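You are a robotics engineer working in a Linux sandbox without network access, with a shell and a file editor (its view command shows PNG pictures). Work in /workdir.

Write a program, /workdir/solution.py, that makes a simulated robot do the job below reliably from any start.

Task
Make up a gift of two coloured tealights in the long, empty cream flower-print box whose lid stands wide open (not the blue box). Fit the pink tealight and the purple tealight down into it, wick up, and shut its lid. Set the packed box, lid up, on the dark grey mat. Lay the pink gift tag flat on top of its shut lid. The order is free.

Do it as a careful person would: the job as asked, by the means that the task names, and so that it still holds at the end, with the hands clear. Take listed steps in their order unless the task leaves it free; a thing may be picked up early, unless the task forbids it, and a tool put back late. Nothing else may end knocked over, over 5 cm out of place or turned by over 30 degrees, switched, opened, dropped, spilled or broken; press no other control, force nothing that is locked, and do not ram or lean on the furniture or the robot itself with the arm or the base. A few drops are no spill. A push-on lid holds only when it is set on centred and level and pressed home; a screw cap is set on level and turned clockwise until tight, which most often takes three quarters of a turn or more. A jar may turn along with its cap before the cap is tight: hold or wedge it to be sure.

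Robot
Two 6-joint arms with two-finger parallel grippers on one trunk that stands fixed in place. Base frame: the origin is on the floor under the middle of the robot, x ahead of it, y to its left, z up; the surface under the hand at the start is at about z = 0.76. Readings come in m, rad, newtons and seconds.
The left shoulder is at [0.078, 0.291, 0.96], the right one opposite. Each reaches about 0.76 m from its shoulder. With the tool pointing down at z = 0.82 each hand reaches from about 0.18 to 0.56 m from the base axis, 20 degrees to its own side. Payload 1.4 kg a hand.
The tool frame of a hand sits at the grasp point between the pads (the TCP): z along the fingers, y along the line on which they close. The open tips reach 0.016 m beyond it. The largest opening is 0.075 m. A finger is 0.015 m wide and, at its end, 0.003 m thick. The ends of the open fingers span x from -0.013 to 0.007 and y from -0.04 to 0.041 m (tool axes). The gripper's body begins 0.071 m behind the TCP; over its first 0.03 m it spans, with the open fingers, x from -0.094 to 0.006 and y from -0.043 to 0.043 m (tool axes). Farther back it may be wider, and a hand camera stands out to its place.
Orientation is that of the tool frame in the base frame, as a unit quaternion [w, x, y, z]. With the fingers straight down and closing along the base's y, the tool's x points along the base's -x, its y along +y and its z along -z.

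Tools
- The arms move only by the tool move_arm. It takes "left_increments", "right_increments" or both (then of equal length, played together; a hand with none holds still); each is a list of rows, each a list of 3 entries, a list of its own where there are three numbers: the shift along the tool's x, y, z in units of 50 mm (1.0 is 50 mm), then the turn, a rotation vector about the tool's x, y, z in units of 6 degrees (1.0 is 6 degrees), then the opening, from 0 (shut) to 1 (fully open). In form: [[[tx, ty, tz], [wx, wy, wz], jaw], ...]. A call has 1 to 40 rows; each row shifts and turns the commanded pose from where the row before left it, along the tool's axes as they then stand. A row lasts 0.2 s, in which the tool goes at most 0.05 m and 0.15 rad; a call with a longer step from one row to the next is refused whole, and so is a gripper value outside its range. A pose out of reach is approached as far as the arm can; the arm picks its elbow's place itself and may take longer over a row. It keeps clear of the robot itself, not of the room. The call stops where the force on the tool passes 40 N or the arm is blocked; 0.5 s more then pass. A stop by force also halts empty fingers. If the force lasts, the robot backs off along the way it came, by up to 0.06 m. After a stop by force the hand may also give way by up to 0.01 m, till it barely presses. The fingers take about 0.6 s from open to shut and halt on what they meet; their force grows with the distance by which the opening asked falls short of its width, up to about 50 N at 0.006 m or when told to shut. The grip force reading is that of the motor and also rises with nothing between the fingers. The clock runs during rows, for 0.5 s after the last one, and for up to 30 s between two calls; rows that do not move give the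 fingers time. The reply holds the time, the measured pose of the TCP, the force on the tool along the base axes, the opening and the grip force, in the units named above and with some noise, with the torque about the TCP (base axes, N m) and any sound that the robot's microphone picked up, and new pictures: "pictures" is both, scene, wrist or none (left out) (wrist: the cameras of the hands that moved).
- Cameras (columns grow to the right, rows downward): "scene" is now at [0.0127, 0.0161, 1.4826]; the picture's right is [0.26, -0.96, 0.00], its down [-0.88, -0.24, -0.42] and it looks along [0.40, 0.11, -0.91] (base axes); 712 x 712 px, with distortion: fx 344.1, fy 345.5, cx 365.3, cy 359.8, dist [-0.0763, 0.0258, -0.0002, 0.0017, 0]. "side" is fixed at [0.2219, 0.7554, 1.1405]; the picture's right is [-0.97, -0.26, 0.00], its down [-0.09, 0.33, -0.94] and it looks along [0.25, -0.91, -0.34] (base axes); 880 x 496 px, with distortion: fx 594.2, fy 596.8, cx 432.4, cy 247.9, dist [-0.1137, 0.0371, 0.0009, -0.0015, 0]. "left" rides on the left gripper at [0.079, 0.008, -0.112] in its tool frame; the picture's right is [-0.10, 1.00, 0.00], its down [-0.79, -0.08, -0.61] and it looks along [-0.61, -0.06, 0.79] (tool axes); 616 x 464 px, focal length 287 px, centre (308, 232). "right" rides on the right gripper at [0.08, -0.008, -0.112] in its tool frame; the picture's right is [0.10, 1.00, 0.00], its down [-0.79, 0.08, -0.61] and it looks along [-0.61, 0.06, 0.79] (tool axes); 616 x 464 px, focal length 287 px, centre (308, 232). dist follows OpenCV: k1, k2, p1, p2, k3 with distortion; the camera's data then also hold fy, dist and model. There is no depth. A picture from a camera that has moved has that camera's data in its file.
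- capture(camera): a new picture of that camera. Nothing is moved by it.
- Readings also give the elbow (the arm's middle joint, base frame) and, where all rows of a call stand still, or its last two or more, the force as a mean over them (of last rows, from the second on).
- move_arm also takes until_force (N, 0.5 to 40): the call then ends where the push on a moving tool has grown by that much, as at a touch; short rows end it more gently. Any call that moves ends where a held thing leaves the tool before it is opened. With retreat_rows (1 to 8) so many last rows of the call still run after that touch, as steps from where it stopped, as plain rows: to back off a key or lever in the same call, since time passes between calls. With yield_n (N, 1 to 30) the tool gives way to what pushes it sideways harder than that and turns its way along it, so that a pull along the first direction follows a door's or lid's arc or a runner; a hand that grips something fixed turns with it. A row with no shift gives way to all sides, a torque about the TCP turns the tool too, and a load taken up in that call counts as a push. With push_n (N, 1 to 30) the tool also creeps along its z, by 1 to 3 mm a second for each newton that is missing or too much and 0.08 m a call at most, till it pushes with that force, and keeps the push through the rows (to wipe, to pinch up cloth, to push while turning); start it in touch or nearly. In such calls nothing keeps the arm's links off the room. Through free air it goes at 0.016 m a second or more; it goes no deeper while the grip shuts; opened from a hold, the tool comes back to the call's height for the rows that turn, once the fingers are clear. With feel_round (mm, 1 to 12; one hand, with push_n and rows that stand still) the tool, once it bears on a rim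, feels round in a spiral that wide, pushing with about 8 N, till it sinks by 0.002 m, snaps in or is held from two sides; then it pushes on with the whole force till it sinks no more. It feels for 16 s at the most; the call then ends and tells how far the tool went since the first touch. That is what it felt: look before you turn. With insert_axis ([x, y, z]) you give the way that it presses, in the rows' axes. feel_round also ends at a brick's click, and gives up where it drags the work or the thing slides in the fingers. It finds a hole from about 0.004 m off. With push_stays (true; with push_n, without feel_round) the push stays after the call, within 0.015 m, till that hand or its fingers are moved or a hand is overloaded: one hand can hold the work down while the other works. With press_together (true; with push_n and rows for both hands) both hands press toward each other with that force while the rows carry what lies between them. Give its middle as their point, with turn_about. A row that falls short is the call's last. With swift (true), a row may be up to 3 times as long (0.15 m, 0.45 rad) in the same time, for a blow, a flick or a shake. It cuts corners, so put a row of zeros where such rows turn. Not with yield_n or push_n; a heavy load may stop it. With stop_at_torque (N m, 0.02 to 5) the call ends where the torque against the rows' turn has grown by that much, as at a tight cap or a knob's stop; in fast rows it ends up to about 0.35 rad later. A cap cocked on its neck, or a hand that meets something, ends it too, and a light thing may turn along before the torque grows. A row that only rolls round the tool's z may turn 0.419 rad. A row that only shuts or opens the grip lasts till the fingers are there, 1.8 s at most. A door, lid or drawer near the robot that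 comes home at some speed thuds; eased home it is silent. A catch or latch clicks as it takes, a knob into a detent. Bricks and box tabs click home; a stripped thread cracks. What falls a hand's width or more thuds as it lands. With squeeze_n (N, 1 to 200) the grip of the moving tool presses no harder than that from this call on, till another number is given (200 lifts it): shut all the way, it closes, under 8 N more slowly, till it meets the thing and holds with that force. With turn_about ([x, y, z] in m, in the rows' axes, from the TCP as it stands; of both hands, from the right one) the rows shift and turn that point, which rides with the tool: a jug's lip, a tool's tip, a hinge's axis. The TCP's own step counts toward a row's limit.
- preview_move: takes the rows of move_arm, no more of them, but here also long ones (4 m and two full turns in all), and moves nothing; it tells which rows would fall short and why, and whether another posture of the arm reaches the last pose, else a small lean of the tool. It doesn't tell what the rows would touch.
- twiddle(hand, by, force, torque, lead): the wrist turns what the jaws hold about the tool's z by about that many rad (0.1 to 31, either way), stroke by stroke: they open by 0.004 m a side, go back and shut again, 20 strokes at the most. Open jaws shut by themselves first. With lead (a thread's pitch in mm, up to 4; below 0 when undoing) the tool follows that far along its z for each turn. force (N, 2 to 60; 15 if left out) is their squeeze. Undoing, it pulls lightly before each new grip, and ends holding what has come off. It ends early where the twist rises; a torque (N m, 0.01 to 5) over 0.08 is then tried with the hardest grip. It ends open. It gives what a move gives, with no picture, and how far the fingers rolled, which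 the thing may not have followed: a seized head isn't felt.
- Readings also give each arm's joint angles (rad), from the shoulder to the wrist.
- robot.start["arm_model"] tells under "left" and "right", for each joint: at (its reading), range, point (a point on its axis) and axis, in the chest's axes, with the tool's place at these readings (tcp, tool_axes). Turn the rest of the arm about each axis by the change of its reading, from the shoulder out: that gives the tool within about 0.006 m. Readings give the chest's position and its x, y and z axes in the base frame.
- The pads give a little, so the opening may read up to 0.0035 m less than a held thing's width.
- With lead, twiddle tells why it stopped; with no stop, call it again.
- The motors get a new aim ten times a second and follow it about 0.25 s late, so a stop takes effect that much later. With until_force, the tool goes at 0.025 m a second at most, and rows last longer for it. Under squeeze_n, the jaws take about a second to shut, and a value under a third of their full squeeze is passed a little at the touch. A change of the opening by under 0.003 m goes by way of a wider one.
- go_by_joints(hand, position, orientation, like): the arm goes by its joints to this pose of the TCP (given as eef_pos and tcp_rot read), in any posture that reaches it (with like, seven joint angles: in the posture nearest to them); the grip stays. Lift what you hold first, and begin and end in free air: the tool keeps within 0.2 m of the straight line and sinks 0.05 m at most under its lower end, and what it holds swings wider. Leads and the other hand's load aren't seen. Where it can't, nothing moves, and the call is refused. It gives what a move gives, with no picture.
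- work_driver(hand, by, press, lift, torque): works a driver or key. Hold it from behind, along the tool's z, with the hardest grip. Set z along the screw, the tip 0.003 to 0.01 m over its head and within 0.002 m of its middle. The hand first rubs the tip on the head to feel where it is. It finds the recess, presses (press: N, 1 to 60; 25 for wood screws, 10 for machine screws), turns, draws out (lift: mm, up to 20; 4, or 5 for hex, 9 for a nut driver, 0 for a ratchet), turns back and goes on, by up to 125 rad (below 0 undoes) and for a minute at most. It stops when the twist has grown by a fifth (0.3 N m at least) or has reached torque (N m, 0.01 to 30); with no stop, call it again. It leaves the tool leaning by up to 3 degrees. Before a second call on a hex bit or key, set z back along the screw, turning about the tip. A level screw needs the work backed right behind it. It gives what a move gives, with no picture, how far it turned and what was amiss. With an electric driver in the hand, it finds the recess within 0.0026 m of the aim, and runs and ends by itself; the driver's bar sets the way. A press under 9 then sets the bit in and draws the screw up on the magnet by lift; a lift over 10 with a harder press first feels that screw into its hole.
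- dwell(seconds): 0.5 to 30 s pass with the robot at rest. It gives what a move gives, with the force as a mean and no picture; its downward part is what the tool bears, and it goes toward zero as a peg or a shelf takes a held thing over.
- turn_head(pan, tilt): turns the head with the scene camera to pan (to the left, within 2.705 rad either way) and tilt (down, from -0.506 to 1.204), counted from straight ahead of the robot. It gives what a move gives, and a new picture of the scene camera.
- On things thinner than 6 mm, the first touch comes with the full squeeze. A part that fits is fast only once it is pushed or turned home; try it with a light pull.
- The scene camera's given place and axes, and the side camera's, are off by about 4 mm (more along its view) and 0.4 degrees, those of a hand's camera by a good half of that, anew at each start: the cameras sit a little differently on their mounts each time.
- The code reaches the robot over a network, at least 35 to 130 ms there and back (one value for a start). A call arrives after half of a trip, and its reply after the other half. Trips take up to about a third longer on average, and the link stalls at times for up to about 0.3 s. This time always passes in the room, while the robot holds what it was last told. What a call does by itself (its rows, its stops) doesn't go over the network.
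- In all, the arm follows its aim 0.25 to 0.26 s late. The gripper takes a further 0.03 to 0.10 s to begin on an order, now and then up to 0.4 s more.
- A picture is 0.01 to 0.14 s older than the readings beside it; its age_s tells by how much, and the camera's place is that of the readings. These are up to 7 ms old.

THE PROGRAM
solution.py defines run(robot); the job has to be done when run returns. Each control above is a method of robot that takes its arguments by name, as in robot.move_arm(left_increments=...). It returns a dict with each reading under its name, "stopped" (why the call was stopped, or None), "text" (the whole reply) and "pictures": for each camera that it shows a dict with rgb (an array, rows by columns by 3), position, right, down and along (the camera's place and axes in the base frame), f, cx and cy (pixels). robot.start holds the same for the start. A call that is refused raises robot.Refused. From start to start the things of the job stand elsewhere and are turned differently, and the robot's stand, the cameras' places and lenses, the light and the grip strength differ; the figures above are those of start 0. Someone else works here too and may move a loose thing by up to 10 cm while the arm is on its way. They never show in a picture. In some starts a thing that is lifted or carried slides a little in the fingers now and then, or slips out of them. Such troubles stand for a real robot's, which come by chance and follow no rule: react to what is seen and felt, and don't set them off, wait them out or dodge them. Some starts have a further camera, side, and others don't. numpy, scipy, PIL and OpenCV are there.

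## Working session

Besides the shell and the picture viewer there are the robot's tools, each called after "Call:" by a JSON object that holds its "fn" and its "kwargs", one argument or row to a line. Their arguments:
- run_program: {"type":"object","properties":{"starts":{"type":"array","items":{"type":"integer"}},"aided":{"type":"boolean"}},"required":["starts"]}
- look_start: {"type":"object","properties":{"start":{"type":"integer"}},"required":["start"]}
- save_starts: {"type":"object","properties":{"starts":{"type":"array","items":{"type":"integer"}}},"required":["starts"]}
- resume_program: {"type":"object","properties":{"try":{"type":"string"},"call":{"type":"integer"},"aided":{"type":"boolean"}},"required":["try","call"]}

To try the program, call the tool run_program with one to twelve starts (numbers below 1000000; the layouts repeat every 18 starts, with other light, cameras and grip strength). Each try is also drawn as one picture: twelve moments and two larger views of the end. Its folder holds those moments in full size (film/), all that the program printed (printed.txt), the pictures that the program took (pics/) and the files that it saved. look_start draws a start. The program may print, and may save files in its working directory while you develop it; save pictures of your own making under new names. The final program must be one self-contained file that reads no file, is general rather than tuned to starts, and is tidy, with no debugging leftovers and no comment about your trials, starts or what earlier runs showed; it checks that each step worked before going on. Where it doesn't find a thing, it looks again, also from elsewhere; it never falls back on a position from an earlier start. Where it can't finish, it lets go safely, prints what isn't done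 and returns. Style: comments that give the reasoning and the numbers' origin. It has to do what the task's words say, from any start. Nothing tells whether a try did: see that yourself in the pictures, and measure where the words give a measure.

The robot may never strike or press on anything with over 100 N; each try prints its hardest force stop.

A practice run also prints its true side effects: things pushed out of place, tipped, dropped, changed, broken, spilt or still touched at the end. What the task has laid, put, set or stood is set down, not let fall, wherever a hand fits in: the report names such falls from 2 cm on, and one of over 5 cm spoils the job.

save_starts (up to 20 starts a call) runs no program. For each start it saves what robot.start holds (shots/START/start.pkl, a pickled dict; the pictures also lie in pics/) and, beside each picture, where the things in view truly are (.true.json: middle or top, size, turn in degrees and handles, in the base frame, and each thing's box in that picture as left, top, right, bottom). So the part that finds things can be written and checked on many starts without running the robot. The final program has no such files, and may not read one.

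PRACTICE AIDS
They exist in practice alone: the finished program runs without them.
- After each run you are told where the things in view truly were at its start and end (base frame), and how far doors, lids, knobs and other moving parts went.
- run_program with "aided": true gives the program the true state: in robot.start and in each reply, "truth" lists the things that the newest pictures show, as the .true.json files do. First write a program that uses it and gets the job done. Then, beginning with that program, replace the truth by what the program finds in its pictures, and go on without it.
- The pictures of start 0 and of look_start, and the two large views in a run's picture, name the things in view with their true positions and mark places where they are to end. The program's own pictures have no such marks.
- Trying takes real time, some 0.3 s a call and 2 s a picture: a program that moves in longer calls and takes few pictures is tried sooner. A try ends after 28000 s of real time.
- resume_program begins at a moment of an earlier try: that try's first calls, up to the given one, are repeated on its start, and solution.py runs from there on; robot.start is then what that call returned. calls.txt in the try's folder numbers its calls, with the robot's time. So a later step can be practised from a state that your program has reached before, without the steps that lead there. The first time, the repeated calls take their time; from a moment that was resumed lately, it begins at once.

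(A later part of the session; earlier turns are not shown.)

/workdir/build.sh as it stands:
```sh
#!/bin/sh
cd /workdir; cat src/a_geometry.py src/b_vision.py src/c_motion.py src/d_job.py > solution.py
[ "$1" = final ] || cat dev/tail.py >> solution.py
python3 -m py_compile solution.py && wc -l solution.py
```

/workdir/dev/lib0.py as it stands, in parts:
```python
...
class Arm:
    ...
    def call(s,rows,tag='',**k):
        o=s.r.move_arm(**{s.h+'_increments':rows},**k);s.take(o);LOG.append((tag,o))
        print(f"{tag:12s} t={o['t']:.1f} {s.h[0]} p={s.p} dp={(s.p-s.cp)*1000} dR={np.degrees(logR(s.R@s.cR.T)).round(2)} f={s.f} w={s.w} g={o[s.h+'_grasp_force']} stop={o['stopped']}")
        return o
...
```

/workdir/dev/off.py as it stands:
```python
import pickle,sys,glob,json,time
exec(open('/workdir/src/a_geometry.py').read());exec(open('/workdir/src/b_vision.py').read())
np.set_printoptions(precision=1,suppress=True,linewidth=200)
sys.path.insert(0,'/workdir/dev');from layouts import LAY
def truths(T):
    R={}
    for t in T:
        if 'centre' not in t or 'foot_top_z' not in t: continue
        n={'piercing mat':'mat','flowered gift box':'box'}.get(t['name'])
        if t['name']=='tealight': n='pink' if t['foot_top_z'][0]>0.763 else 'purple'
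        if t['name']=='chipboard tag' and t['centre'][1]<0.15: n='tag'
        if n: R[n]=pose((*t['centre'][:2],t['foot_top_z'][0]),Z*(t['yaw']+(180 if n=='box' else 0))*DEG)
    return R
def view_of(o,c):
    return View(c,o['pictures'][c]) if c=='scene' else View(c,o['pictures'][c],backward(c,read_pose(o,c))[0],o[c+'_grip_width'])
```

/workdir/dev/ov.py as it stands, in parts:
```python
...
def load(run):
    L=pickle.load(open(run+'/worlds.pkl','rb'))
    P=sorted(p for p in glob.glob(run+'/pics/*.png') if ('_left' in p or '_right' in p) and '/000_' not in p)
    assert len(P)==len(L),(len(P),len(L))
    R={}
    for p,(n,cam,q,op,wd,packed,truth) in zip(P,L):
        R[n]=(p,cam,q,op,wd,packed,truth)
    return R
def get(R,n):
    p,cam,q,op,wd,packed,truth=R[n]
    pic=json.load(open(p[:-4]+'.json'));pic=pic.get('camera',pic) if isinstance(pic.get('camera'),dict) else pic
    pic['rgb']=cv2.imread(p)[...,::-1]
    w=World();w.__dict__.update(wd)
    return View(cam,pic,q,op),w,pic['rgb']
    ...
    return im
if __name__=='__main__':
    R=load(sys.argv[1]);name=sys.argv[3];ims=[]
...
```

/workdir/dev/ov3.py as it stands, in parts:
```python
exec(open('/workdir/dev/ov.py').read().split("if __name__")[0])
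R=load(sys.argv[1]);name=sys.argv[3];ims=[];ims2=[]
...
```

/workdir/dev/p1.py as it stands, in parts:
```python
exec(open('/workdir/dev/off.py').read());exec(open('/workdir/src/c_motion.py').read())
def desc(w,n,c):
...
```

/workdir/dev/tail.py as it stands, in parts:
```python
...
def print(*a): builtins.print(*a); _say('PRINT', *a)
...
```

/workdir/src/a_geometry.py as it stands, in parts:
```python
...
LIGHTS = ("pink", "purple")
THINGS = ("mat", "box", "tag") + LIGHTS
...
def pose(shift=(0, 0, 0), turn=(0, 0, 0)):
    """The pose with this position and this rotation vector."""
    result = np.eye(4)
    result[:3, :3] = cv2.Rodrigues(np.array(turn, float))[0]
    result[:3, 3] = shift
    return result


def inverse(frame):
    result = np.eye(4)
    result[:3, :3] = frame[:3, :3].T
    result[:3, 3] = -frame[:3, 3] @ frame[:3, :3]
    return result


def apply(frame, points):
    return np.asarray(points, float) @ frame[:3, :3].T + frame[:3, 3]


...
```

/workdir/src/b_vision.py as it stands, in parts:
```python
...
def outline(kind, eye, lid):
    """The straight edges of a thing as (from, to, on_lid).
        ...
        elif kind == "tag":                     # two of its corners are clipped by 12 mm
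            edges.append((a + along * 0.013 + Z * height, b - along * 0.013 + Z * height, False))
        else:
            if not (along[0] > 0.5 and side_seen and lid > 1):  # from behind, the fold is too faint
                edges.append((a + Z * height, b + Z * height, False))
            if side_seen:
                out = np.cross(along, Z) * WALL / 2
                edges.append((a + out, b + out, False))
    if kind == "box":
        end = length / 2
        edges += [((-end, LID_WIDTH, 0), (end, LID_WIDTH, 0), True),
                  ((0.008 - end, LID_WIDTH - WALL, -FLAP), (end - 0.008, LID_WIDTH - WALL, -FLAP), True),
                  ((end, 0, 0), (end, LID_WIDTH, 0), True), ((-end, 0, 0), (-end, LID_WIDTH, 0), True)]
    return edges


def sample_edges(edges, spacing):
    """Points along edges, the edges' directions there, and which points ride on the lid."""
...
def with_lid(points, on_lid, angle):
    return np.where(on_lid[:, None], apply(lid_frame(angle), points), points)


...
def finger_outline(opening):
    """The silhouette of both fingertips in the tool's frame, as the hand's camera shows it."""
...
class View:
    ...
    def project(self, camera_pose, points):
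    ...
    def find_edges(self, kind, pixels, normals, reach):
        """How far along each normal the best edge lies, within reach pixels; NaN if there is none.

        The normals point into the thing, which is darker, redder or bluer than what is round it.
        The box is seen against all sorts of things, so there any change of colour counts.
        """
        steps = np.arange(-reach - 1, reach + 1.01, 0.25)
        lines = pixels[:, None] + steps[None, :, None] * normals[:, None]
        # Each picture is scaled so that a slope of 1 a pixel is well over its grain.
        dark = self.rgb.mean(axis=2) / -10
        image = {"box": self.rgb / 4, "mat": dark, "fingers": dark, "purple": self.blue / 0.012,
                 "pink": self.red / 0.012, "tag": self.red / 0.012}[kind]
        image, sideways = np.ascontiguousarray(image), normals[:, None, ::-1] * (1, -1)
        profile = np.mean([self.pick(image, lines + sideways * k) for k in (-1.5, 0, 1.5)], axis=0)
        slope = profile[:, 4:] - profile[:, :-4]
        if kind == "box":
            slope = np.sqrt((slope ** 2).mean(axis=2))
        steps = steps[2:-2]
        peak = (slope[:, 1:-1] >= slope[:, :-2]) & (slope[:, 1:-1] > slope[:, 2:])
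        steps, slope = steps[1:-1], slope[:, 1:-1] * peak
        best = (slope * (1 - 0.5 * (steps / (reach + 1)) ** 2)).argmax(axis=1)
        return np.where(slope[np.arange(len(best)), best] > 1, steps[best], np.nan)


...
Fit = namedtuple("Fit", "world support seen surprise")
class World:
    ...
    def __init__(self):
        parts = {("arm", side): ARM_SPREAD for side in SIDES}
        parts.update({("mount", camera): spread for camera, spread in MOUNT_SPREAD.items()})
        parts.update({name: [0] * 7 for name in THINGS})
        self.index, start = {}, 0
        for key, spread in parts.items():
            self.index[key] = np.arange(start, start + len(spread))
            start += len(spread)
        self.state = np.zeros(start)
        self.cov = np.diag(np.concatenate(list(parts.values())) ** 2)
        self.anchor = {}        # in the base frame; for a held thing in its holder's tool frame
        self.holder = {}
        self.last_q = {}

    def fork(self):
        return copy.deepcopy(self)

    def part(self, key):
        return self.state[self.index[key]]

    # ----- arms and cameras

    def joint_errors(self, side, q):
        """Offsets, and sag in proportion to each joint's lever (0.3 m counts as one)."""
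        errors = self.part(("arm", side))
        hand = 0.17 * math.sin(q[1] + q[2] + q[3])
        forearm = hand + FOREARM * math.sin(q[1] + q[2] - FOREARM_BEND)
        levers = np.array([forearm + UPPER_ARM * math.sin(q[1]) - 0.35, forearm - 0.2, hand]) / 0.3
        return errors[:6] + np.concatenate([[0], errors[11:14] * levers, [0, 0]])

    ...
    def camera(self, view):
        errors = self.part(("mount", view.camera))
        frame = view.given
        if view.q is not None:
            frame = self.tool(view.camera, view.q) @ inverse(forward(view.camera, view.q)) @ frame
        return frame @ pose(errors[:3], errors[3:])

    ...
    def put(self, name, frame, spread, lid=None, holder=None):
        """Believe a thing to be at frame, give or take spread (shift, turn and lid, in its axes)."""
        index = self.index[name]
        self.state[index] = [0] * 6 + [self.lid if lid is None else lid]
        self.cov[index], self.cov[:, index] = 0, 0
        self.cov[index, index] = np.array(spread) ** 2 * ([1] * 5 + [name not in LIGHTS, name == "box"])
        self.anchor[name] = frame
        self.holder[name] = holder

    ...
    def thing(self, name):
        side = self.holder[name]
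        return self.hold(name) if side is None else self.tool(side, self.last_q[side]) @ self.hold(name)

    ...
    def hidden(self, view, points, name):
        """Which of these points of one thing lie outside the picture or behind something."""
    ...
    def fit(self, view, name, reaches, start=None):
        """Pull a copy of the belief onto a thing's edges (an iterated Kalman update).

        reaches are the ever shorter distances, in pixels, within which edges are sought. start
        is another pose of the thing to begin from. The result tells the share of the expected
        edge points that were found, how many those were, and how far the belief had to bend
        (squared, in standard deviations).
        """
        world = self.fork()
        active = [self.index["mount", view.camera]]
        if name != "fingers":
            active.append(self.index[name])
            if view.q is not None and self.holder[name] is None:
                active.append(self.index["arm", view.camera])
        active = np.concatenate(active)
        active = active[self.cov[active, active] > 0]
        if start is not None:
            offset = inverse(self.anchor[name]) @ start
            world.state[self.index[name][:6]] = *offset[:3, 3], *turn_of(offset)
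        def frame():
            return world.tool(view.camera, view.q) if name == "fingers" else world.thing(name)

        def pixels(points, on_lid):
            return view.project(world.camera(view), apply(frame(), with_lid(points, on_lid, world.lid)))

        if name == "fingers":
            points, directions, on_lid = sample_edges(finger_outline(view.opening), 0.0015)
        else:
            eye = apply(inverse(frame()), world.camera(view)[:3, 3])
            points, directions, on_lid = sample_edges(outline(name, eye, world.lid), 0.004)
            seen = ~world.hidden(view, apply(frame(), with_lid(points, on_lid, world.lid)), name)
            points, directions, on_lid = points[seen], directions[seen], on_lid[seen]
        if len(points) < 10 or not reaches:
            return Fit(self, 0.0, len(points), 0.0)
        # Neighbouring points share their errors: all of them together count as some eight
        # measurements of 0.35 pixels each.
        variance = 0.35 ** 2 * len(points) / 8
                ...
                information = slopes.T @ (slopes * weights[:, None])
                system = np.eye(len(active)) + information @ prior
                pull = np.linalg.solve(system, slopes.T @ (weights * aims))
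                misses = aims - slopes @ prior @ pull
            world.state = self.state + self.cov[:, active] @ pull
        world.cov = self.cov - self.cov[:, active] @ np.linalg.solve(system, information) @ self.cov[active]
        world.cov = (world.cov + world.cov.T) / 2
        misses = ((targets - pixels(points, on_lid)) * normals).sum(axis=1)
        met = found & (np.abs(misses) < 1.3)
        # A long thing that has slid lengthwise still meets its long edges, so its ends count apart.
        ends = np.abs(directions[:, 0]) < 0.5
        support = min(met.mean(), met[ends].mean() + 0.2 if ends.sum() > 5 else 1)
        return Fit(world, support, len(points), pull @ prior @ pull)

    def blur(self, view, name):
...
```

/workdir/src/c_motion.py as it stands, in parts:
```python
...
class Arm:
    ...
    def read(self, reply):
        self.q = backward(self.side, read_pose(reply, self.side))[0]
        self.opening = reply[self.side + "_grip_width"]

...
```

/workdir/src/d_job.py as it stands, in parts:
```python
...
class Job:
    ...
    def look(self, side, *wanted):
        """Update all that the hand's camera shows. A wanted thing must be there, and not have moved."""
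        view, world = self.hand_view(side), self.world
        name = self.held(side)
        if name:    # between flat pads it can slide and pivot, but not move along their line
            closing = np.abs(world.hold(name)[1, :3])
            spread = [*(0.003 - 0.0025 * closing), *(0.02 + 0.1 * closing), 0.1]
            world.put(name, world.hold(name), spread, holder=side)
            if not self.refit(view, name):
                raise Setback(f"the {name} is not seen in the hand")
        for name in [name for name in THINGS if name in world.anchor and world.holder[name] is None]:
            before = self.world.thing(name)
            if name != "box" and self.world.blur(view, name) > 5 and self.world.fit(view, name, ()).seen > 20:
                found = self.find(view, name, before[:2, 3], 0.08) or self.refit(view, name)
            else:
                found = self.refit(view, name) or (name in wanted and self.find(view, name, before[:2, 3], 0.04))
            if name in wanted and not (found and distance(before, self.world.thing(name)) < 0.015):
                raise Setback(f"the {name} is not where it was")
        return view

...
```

View /workdir/v/m.png

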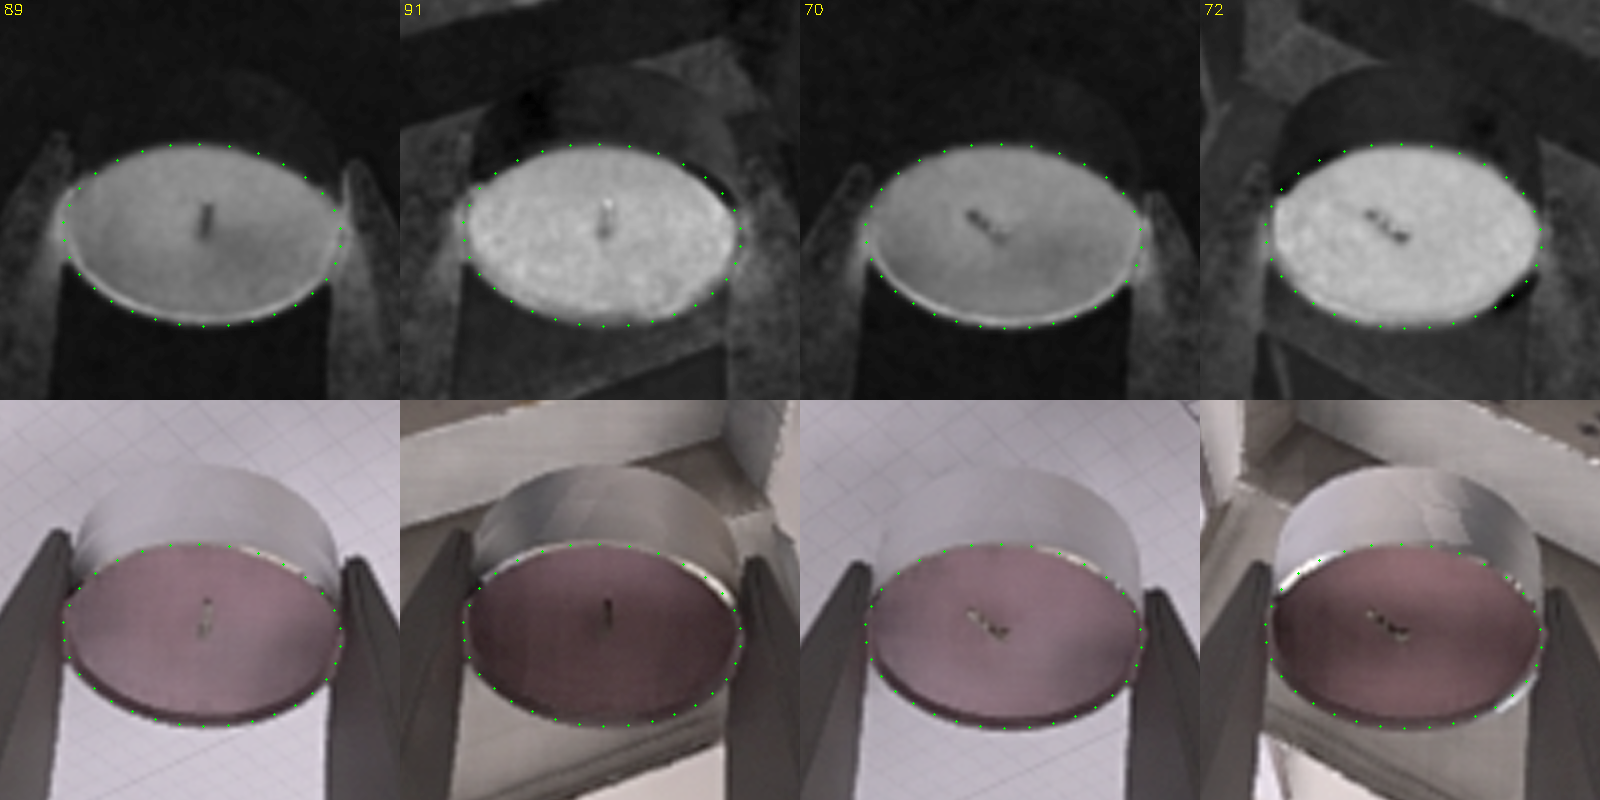

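```bash
cd /workdir && cat > dev/ed.py <<'EOF'
def sub(path, old, new, count=1):
    path = {'a':'/workdir/src/a_geometry.py','b':'/workdir/src/b_vision.py','c':'/workdir/src/c_motion.py','d':'/workdir/src/d_job.py'}.get(path,path)
    s = open(path).read()
    assert s.count(old) >= 1, (path, old)
    open(path, 'w').write(s.replace(old, new, count))
EOF
python3 - <<'EOF'
exec(open('/workdir/dev/ed.py').read())
sub('b','''        parts.update({name: [0] * 7 for name in THINGS})
''','''        parts.update({name: [0] * 7 for name in THINGS})
        parts["swell"] = [0.6]      # pixels by which blur and glints may move a whole outline
''')
sub('b','''        active = [self.index["mount", view.camera]]
''','''        active = [self.index["swell"], self.index["mount", view.camera]]
''')
sub('b','''        def pixels(points, on_lid):
            return view.project(world.camera(view), apply(frame(), with_lid(points, on_lid, world.lid)))

        if name == "fingers":
            points, directions, on_lid = sample_edges(finger_outline(view.opening), 0.0015)
        else:
            eye = apply(inverse(frame()), world.camera(view)[:3, 3])
            points, directions, on_lid = sample_edges(outline(name, eye, world.lid), 0.004)
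            seen = ~world.hidden(view, apply(frame(), with_lid(points, on_lid, world.lid)), name)
            points, directions, on_lid = points[seen], directions[seen], on_lid[seen]
''','''        def pixels(points, on_lid):
            local = with_lid(points + outward * world.part("swell"), on_lid, world.lid)
            return view.project(world.camera(view), apply(frame(), local))

        eye = apply(inverse(frame()), world.camera(view)[:3, 3])
        if name == "fingers":
            points, directions, on_lid = sample_edges(finger_outline(view.opening), 0.0015)
        else:
            points, directions, on_lid = sample_edges(outline(name, eye, world.lid), 0.004)
            seen = ~world.hidden(view, apply(frame(), with_lid(points, on_lid, world.lid)), name)
            points, directions, on_lid = points[seen], directions[seen], on_lid[seen]
        pixel = np.linalg.norm(eye) / view.focal[0]
        outward = np.cross(directions, Z) * (0 if name in ("box", "fingers") else pixel)
''')
sub('b','''        return Fit(world, support, len(points), pull @ prior @ pull)
''','''        world.reset("swell", [0], self.cov.diagonal()[self.index["swell"]] ** 0.5)
        return Fit(world, support, len(points), pull @ prior @ pull)
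''')
sub('b','''        index = self.index[name]
        self.state[index] = [0] * 6 + [self.lid if lid is None else lid]
        self.cov[index], self.cov[:, index] = 0, 0
        self.cov[index, index] = np.array(spread) ** 2 * ([1] * 5 + [name not in LIGHTS, name == "box"])
''','''        self.reset(name, [0] * 6 + [self.lid if lid is None else lid],
                   np.array(spread) * ([1] * 5 + [name not in LIGHTS, name == "box"]))
''')
sub('b','''    # ----- arms and cameras
''','''    def reset(self, key, values, spread):
        index = self.index[key]
        self.state[index] = values
        self.cov[index], self.cov[:, index] = 0, 0
        self.cov[index, index] = spread ** 2

    # ----- arms and cameras
''')
sub('d','''            spread = [*(0.003 - 0.0025 * closing), *(0.02 + 0.1 * closing), 0.1]
''','''            spread = [*((0.002, 0.002, 0.003) - 0.0015 * closing), *(0.02 + 0.06 * closing), 0.1]
''')
EOF
./build.sh
```

```text
1492 solution.py
```

Call:
{"fn": "run_program", "kwargs": {
  "starts": [4],
  "aided": true
}}

```text
start 4: the program ran to its end; ended at 323 s after 112 calls; force stops 0; side effects: none; picture: runs/020_start4/film.png
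truly, at the start (base frame, m): tealight middle [0.469, -0.071, 0.772], turned -54.0 degrees; flowered gift box top [0.485, 0.055, 0.766], turned 99.0 degrees; tealight middle [0.549, 0.249, 0.767], turned -168.0 degrees; flowered gift box lid middle [0.455, 0.05, 0.805], turned to 120.2 degrees (shut 0.0, open 135.0); flowered gift box middle [0.485, 0.055, 0.774], turned 99.0 degrees; piercing mat top [0.31, 0.044, 0.769], turned 77.0 degrees; chipboard tag middle [0.246, -0.11, 0.761], turned 150.0 degrees; piercing mat middle [0.31, 0.044, 0.764], turned 80.0 degrees; peach paper sheet middle [0.495, -0.4, 0.76], its own corners [[0.417, -0.298, 0.761], [0.425, -0.508, 0.76], [0.573, -0.502, 0.76], [0.565, -0.292, 0.76]], 100% lying open; ribbon middle [0.55, 0.137, 0.771], its own corners [[0.52, 0.152, 0.776], [0.52, 0.152, 0.767], [0.531, 0.107, 0.767], [0.53, 0.107, 0.776]], 13% lying open; peach ribbon spool middle [0.552, 0.137, 0.771], turned -90.0 degrees; powdered tag middle [0.455, -0.625, 0.761], turned -85.0 degrees; chipboard tag middle [0.465, 0.4, 0.761], turned -82.0 degrees; grid pad middle [0.57, 0.002, 0.762], turned -90.0 degrees; paper piercer middle [0.582, 0.034, 0.77], turned -64.0 degrees; rubber stamp middle [0.63, -0.44, 0.773], turned -80.0 degrees
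truly, at the end (base frame, m): tealight middle [0.459, -0.064, 0.772], turned 123.0 degrees; flowered gift box top [0.31, 0.045, 0.77], turned -9.0 degrees; tealight middle [0.549, 0.249, 0.767], turned -168.0 degrees; flowered gift box lid middle [0.315, 0.075, 0.808], turned to 121.3 degrees (shut 0.0, open 135.0); flowered gift box middle [0.31, 0.045, 0.778], turned -9.0 degrees; piercing mat top [0.31, 0.044, 0.769], turned 76.0 degrees; chipboard tag middle [0.246, -0.11, 0.761], turned 150.0 degrees; powdered tag middle [0.455, -0.625, 0.761], turned -85.0 degrees; chipboard tag middle [0.465, 0.4, 0.761], turned -82.0 degrees; score board middle [0.5, 0.604, 0.767], turned -90.0 degrees; peach paper sheet middle [0.495, -0.4, 0.76], its own corners [[0.417, -0.298, 0.761], [0.425, -0.508, 0.76], [0.573, -0.502, 0.76], [0.565, -0.292, 0.76]], 100% lying open
truly, parts that move: flowered gift box lid turns from 0 (shut) to 135 (open) degrees: 120.2 at the start, 120.2 to 121.3 on the way, 121.3 at the end
Looking afresh: the box is not where it was
Looking afresh: the box is not where it was
Looking afresh: the box is not where it was
Looking afresh: the box is not where it was
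Not done: packing the pink tealight; packing the purple tealight; shutting the lid; laying the tag on the lid
```

```bash
cd /workdir && grep -n -B9 "PRINT Look" runs/020_start4/out.txt | cut -c1-190
```

```text
123-      fit 48 right pink 0.75/32 s1 d [-0.7 -0.6  0.4] at [467.8 -67.6 799.7] tilt 2.0 truth-est [ 3.2 -2.4 -0.7] tilt 1
124-      fit 48 right mat 0.83/18 s1 d [-0.  0.  0.] at [306.9  46.6 760.1] tilt 0.1 yaw 80.6 truth-est [ 3.1 -2.6 -0.1] tilt 0
125-      fit 48 right box 0.68/76 s1 d [-0. -0.  0.] at [306.4  47.6 768.7] tilt 0.2 yaw 170.3 lid 123 truth-est [ 3.6 -2.6  0.3] tilt 0
126-== put right pink call 48
127-   49 line r to [281.3  24.9 837.7] err [ 2.8 -1.1  1.4] rot [-0.  -0.8 -0.4] f [4.1, 3.0, -0.2] w 0.035
128-      fit 50 right pink 0.84/32 s2 d [ 0.1  1.6 -0.3] at [276.6  32.4 822. ] tilt 27.5 truth-est [ 9.4 -5.4 -9. ] tilt 27
129-      fit 50 right mat 0.75/55 s9 d [-0.2  0.   0.1] at [306.7  46.6 760.2] tilt 0.1 yaw 80.6 truth-est [ 3.3 -2.6 -0.2] tilt 0
130-      fit 50 right box 0.47/114 s2 d [-0.1  0.1 -0.2] at [306.4  47.7 768.6] tilt 0.2 yaw 170.4 lid 123 truth-est [ 3.6 -2.7  0.4] tilt 0 BAD
131-      search box 0.42@0.298,0.021 0.41@0.305,0.036 0.38@0.281,0.021
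132:PRINT Looking afresh: the box is not where it was
--
166-      fit 67 right pink 0.78/32 s1 d [ 0.3 -0.2 -0.4] at [463.3 -67.3 795.2] tilt 1.6 truth-est [ 1.7 -1.7 -0.2] tilt 0
167-      fit 67 right mat 0.95/20 s1 d [ 0.  0. -0.] at [307.   46.  760.2] tilt 0.1 yaw 80.6 truth-est [ 3.  -2.  -0.2] tilt 0
168-      fit 67 right box 0.81/80 s1 d [-0.  0.  0.] at [306.8  47.2 768.8] tilt 0.4 yaw 170.3 lid 123 truth-est [ 3.2 -2.2  0.2] tilt 0
169-== put right pink call 67
170-   68 line r to [282.8  25.4 839.9] err [ 2.7 -0.3  0.7] rot [-0.2 -0.3 -0.5] f [2.9, 1.8, -0.8] w 0.0351
171-      fit 69 right pink 0.88/32 s2 d [-0.4  1.  -0.2] at [276.3  31.9 821.7] tilt 28.0 truth-est [  8.7  -4.9 -10.7] tilt 28
172-      fit 69 right mat 0.74/54 s6 d [-0.1  0.   0.1] at [306.9  45.9 760.3] tilt 0.1 yaw 80.7 truth-est [ 3.1 -1.9 -0.3] tilt 0
173-      fit 69 right box 0.51/121 s2 d [-0.   0.  -0.2] at [306.8  47.2 768.7] tilt 0.4 yaw 170.3 lid 123 truth-est [ 3.2 -2.2  0.3] tilt 0 BAD
174-      search box 0.40@0.283,0.026 0.40@0.305,0.035 0.39@0.298,0.023
175:PRINT Looking afresh: the box is not where it was
--
209-      fit 86 right pink 0.84/32 s1 d [-0.2 -0.4 -0.3] at [459.9 -67.2 794. ] tilt 2.3 truth-est [ 2.1 -0.8  0. ] tilt 0
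210-      fit 86 right mat 0.90/20 s0 d [-0.  0.  0.] at [307.4  45.6 760.3] tilt 0.1 yaw 80.7 truth-est [ 2.6 -1.6 -0.3] tilt 0
211-      fit 86 right box 0.72/83 s1 d [-0.  0.  0.] at [307.3  46.9 768.9] tilt 0.6 yaw 170.3 lid 123 truth-est [ 2.7 -1.9  0.1] tilt 0
212-== put right pink call 86
213-   87 line r to [284.7  25.6 842.5] err [1.4 0.1 0. ] rot [-0.1  0.1 -0.2] f [1.1, -0.9, 0.0] w 0.0345
214-      fit 88 right pink 0.91/32 s2 d [-0.3  1.6 -0.9] at [275.5  32.5 820.5] tilt 28.3 truth-est [ 7.5 -4.5 -8.5] tilt 28
215-      fit 88 right mat 0.72/54 s4 d [-0.1  0.   0. ] at [307.4  45.6 760.3] tilt 0.1 yaw 80.7 truth-est [ 2.6 -1.6 -0.3] tilt 0
216-      fit 88 right box 0.51/123 s2 d [-0.   0.1 -0.2] at [307.3  46.9 768.7] tilt 0.6 yaw 170.4 lid 124 truth-est [ 2.7 -1.9  0.3] tilt 0 BAD
217-      search box 0.42@0.283,0.027 0.40@0.304,0.035 0.39@0.298,0.024
218:PRINT Looking afresh: the box is not where it was
--
251-      fit 104 right pink 0.84/32 s3 d [-0.4 -1.   0.4] at [460.1 -65.  798.3] tilt 3.0 truth-est [ 0.9 -0.  -1.3] tilt 1
252-      fit 104 right mat 0.81/21 s1 d [-0. -0. -0.] at [307.7  45.3 760.3] tilt 0.2 yaw 80.7 truth-est [ 2.3 -1.3 -0.3] tilt 0
253-      fit 104 right box 0.65/84 s1 d [-0.  0.  0.] at [307.6  46.6 768.9] tilt 0.7 yaw 170.4 lid 124 truth-est [ 2.4 -1.6  0.1] tilt 0
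254-== put right pink call 104
255-   105 line r to [283.   25.3 839.4] err [ 3.6 -0.8 -0.4] rot [-0.3 -0.4 -0.4] f [4.6, 3.1, -1.4] w 0.0347
256-      fit 106 right pink 0.84/32 s2 d [-0.3  1.1  0.3] at [278.1  30.4 820.9] tilt 27.9 truth-est [  6.9  -3.4 -11.9] tilt 27
257-      fit 106 right mat 0.76/54 s3 d [-0.  0.  0.] at [307.6  45.3 760.3] tilt 0.2 yaw 80.7 truth-est [ 2.4 -1.3 -0.3] tilt 0
258-      fit 106 right box 0.54/116 s2 d [-0.   0.  -0.2] at [307.6  46.7 768.8] tilt 0.7 yaw 170.4 lid 124 truth-est [ 2.4 -1.7  0.2] tilt 0 BAD
259-      search box 0.40@0.306,0.035 0.40@0.284,0.026 0.38@0.299,0.023
260:PRINT Looking afresh: the box is not where it was
```

```bash
cd /workdir && cat > dev/ov4.py <<'EOF'
# ov4.py run out call... : whole-picture overlay after the fit, green met / red not found / blue hidden
exec(open('/workdir/dev/ov.py').read().split("if __name__")[0])
R=load(sys.argv[1]);name=sys.argv[3];ims=[]
k=float(os.environ.get('K',2.4));x0,y0,x1,y1=map(int,os.environ.get('CROP','130,0,490,330').split(','))
for n in map(int,sys.argv[4:]):
    view,w,rgb=get(R,n)
    f=w.fit(view,name,(6,4,2,1.5));w=f.world
    M=np.float32([[k,0,-k*x0+(k-1)/2],[0,k,-k*y0+(k-1)/2]])
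    im=cv2.warpAffine(np.ascontiguousarray(rgb[...,::-1]),M,(int((x1-x0)*k),int((y1-y0)*k)),flags=cv2.INTER_CUBIC)
    im=np.uint8(255*(im/255.)**0.75)
    eye=apply(inverse(w.thing(name)),w.camera(view)[:3,3])
    p,d,l=sample_edges(outline(name,eye,w.lid),0.004)
    px=lambda p:view.project(w.camera(view),apply(w.thing(name),with_lid(p,l,w.lid)))
    h=w.hidden(view,apply(w.thing(name),with_lid(p,l,w.lid)),name)
    here=px(p);t=px(p+d*1e-4)-here;nn=t[:,::-1]*(1,-1)/np.linalg.norm(t,axis=1)[:,None]
    g=view.find_edges(name,here,nn,1.5)
    for (u,v),hh,gg in zip(here@M[:,:2].T+M[:,2],h,g):
        cv2.circle(im,(int(round(u)),int(round(v))),1 if hh else 2,(255,0,0) if hh else (0,255,0) if abs(gg)<1.3 else (0,0,255),-1)
    cv2.putText(im,f"{n} {f.support:.2f}",(3,14),0,0.5,(0,255,255),1);ims.append(im)
cols=int(os.environ.get('COLS',2))
while len(ims)%cols: ims.append(ims[0]*0)
cv2.imwrite(sys.argv[2],np.vstack([np.hstack(ims[i:i+cols]) for i in range(0,len(ims),cols)]))
EOF
CROP=170,20,520,300 K=3.2 COLS=1 python3 dev/ov4.py runs/020_start4 v/m.png box 50
```

```text
(no output)
```

View /workdir/v/m.png

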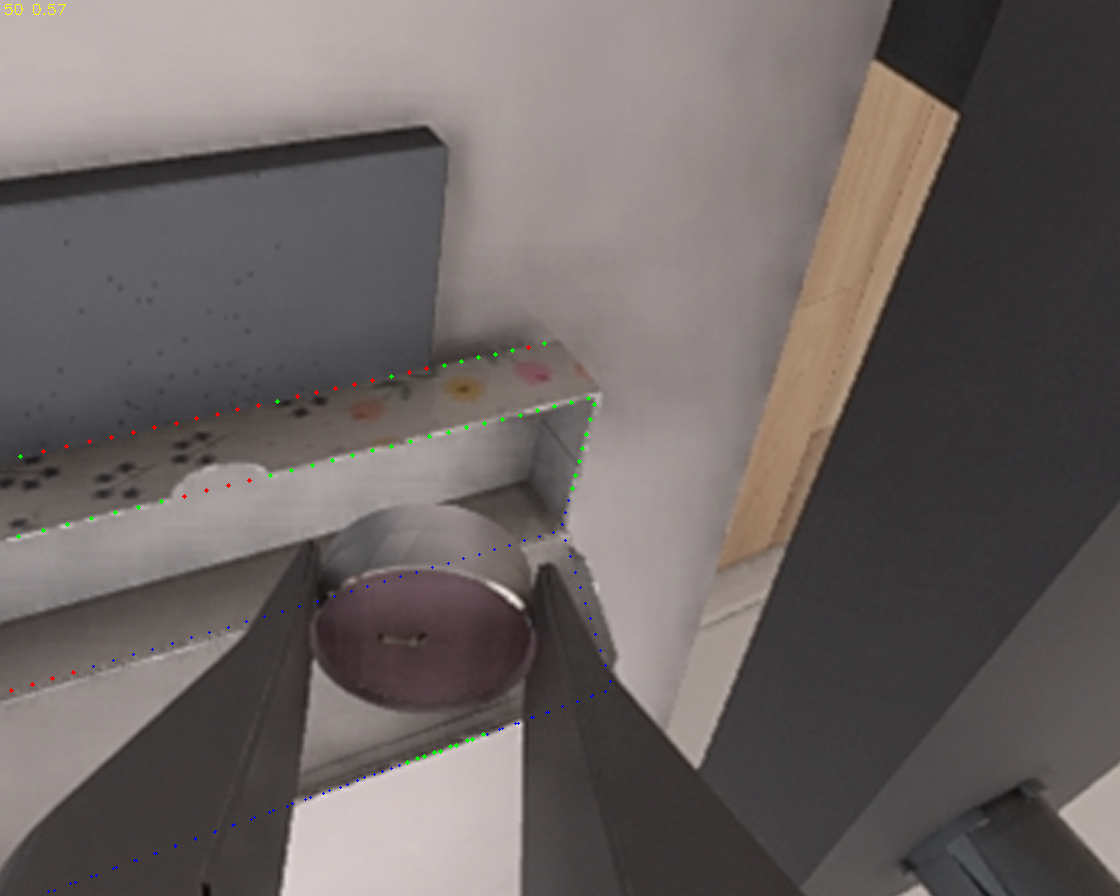

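```bash
cd /workdir && python3 - <<'EOF'
exec(open('/workdir/dev/ed.py').read())
sub('b','''        dark = self.rgb.mean(axis=2) / -10
        image = {"box": self.rgb / 4, "mat": dark, "fingers": dark, "purple": self.blue / 0.012,
                 "pink": self.red / 0.012, "tag": self.red / 0.012}[kind]
        image, sideways = np.ascontiguousarray(image), normals[:, None, ::-1] * (1, -1)
''','''        if kind == "box":
            image = np.dstack([self.bright / 0.025, self.red / 0.02, self.blue / 0.02])
        elif kind in ("mat", "fingers"):
            image = self.rgb.mean(axis=2) / -10
        else:
            image = (self.blue if kind == "purple" else self.red) / 0.012
        sideways = normals[:, None, ::-1] * (1, -1)
''')
sub('b','slope = np.sqrt((slope ** 2).mean(axis=2))','slope = np.linalg.norm(slope, axis=2)')
sub('b','met = found & (np.abs(misses) < 1.3)','met = found & (np.abs(misses) < max(1.3, 0.001 / pixel))      # card is 1 mm thick')
EOF
cat > dev/r2.py <<'EOF'
exec(open('/workdir/dev/ov.py').read().split("if __name__")[0])
rng=np.random.default_rng(0)
for run in sys.argv[1:]:
  R=load(run)
  for n in R:
    view,w,rgb=get(R,n)
    if 'box' not in w.anchor or w.holder['box'] or w.fit(view,'box',()).seen<60: continue
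    f=w.fit(view,'box',(6,4,2,1.5));bad=[]
    for k in range(8):
        v=w.fork();a=rng.uniform(0,6.28);r=rng.uniform(0.012,0.05)
        v.put('box',w.thing('box')@pose((r*math.cos(a),r*math.sin(a),0),Z*rng.normal()*0.1*(k%2)),[0.002,0.002,0.001,0.005,0.005,0.02,0.1])
        g=v.fit(view,'box',(6,4,2,1.5))
        if g.surprise<25 and g.seen>=30: bad.append(g.support)
    print(n,f"{f.support:.2f}/{f.seen} s{f.surprise:.0f} wrong",' '.join(f"{b:.2f}" for b in sorted(bad)[::-1][:3]))
EOF
python3 dev/r2.py runs/020_start4 | paste - - 
```

```text
5 0.97/90 s1 wrong 0.97 0.78 0.75	10 0.95/101 s1 wrong 0.74 0.71 0.63
13 0.74/95 s2 wrong 0.72 0.72 0.71	18 0.95/116 s0 wrong 0.57 0.56 0.53
22 0.90/188 s2 wrong 0.68 0.43 0.42	24 0.93/147 s0 wrong 0.69 0.44 0.41
42 0.79/100 s1 wrong 0.61 0.56 0.46	44 0.71/69 s1 wrong 0.47 0.45 0.41
48 0.80/76 s2 wrong 0.47 0.47 0.43	50 0.76/122 s6 wrong 0.72 0.45 0.44
59 0.79/105 s1 wrong 0.55 0.54 0.47	61 0.86/71 s1 wrong 0.58 0.52 0.50
67 0.91/79 s2 wrong 0.44 0.37 0.34	69 0.75/123 s5 wrong 0.49 0.43 0.42
78 0.79/111 s2 wrong 0.43 0.42 0.31	80 0.85/74 s1 wrong 0.45 0.44 0.40
86 0.83/83 s1 wrong 0.53 0.46 0.38	88 0.70/125 s5 wrong 0.63 0.50 0.43
97 0.80/112 s2 wrong 0.63 0.57 0.41	99 0.81/74 s0 wrong 0.71 0.52 0.48
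104 0.77/83 s1 wrong 0.44 0.43 0.33	106 0.82/118 s6 wrong 0.74 0.39 0.35
```

```bash
cd /workdir && ./build.sh
```

```text
1495 solution.py
```

Call:
{"fn": "run_program", "kwargs": {
  "starts": [4],
  "aided": true
}}

```text
start 4: the program ran to its end; ended at 438 s after 172 calls; force stops 0; side effects: none; picture: runs/021_start4/film.png
truly, at the start (base frame, m): tealight middle [0.469, -0.071, 0.772], turned -54.0 degrees; flowered gift box top [0.485, 0.055, 0.766], turned 99.0 degrees; tealight middle [0.549, 0.249, 0.767], turned -168.0 degrees; flowered gift box lid middle [0.455, 0.05, 0.805], turned to 120.2 degrees (shut 0.0, open 135.0); flowered gift box middle [0.485, 0.055, 0.774], turned 99.0 degrees; piercing mat top [0.31, 0.044, 0.769], turned 77.0 degrees; chipboard tag middle [0.246, -0.11, 0.761], turned 150.0 degrees; piercing mat middle [0.31, 0.044, 0.764], turned 80.0 degrees; peach paper sheet middle [0.495, -0.4, 0.76], its own corners [[0.417, -0.298, 0.761], [0.425, -0.508, 0.76], [0.573, -0.502, 0.76], [0.565, -0.292, 0.76]], 100% lying open; ribbon middle [0.55, 0.137, 0.771], its own corners [[0.52, 0.152, 0.776], [0.52, 0.152, 0.767], [0.531, 0.107, 0.767], [0.53, 0.107, 0.776]], 13% lying open; peach ribbon spool middle [0.552, 0.137, 0.771], turned -90.0 degrees; powdered tag middle [0.455, -0.625, 0.761], turned -85.0 degrees; chipboard tag middle [0.465, 0.4, 0.761], turned -82.0 degrees; grid pad middle [0.57, 0.002, 0.762], turned -90.0 degrees; paper piercer middle [0.582, 0.034, 0.77], turned -64.0 degrees; rubber stamp middle [0.63, -0.44, 0.773], turned -80.0 degrees
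truly, at the end (base frame, m): tealight middle [0.335, 0.039, 0.777], turned -12.0 degrees; flowered gift box top [0.307, 0.044, 0.77], turned -9.0 degrees; tealight middle [0.558, 0.25, 0.767], turned -168.0 degrees; flowered gift box lid middle [0.312, 0.078, 0.805], turned to 135.0 degrees (shut 0.0, open 135.0); flowered gift box middle [0.307, 0.044, 0.778], turned -9.0 degrees; piercing mat top [0.31, 0.044, 0.769], turned 77.0 degrees; chipboard tag middle [0.246, -0.11, 0.761], turned 150.0 degrees; powdered tag middle [0.455, -0.625, 0.761], turned -85.0 degrees; chipboard tag middle [0.465, 0.4, 0.761], turned -82.0 degrees; score board middle [0.5, 0.604, 0.767], turned -90.0 degrees; peach paper sheet middle [0.495, -0.4, 0.76], its own corners [[0.417, -0.298, 0.761], [0.425, -0.508, 0.76], [0.573, -0.502, 0.76], [0.565, -0.292, 0.76]], 100% lying open
truly, parts that move: flowered gift box lid turns from 0 (shut) to 135 (open) degrees: 120.2 at the start, 120.2 to 135 on the way, 135 at the end
Looking afresh: the mat is not where it was
Looking afresh: the purple cannot be put down as it is held
Looking afresh: the purple cannot be put down as it is held
Looking afresh: the purple cannot be put down as it is held
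Looking afresh: the purple cannot be put down as it is held
Not done: packing the purple tealight; shutting the lid; laying the tag on the lid
```

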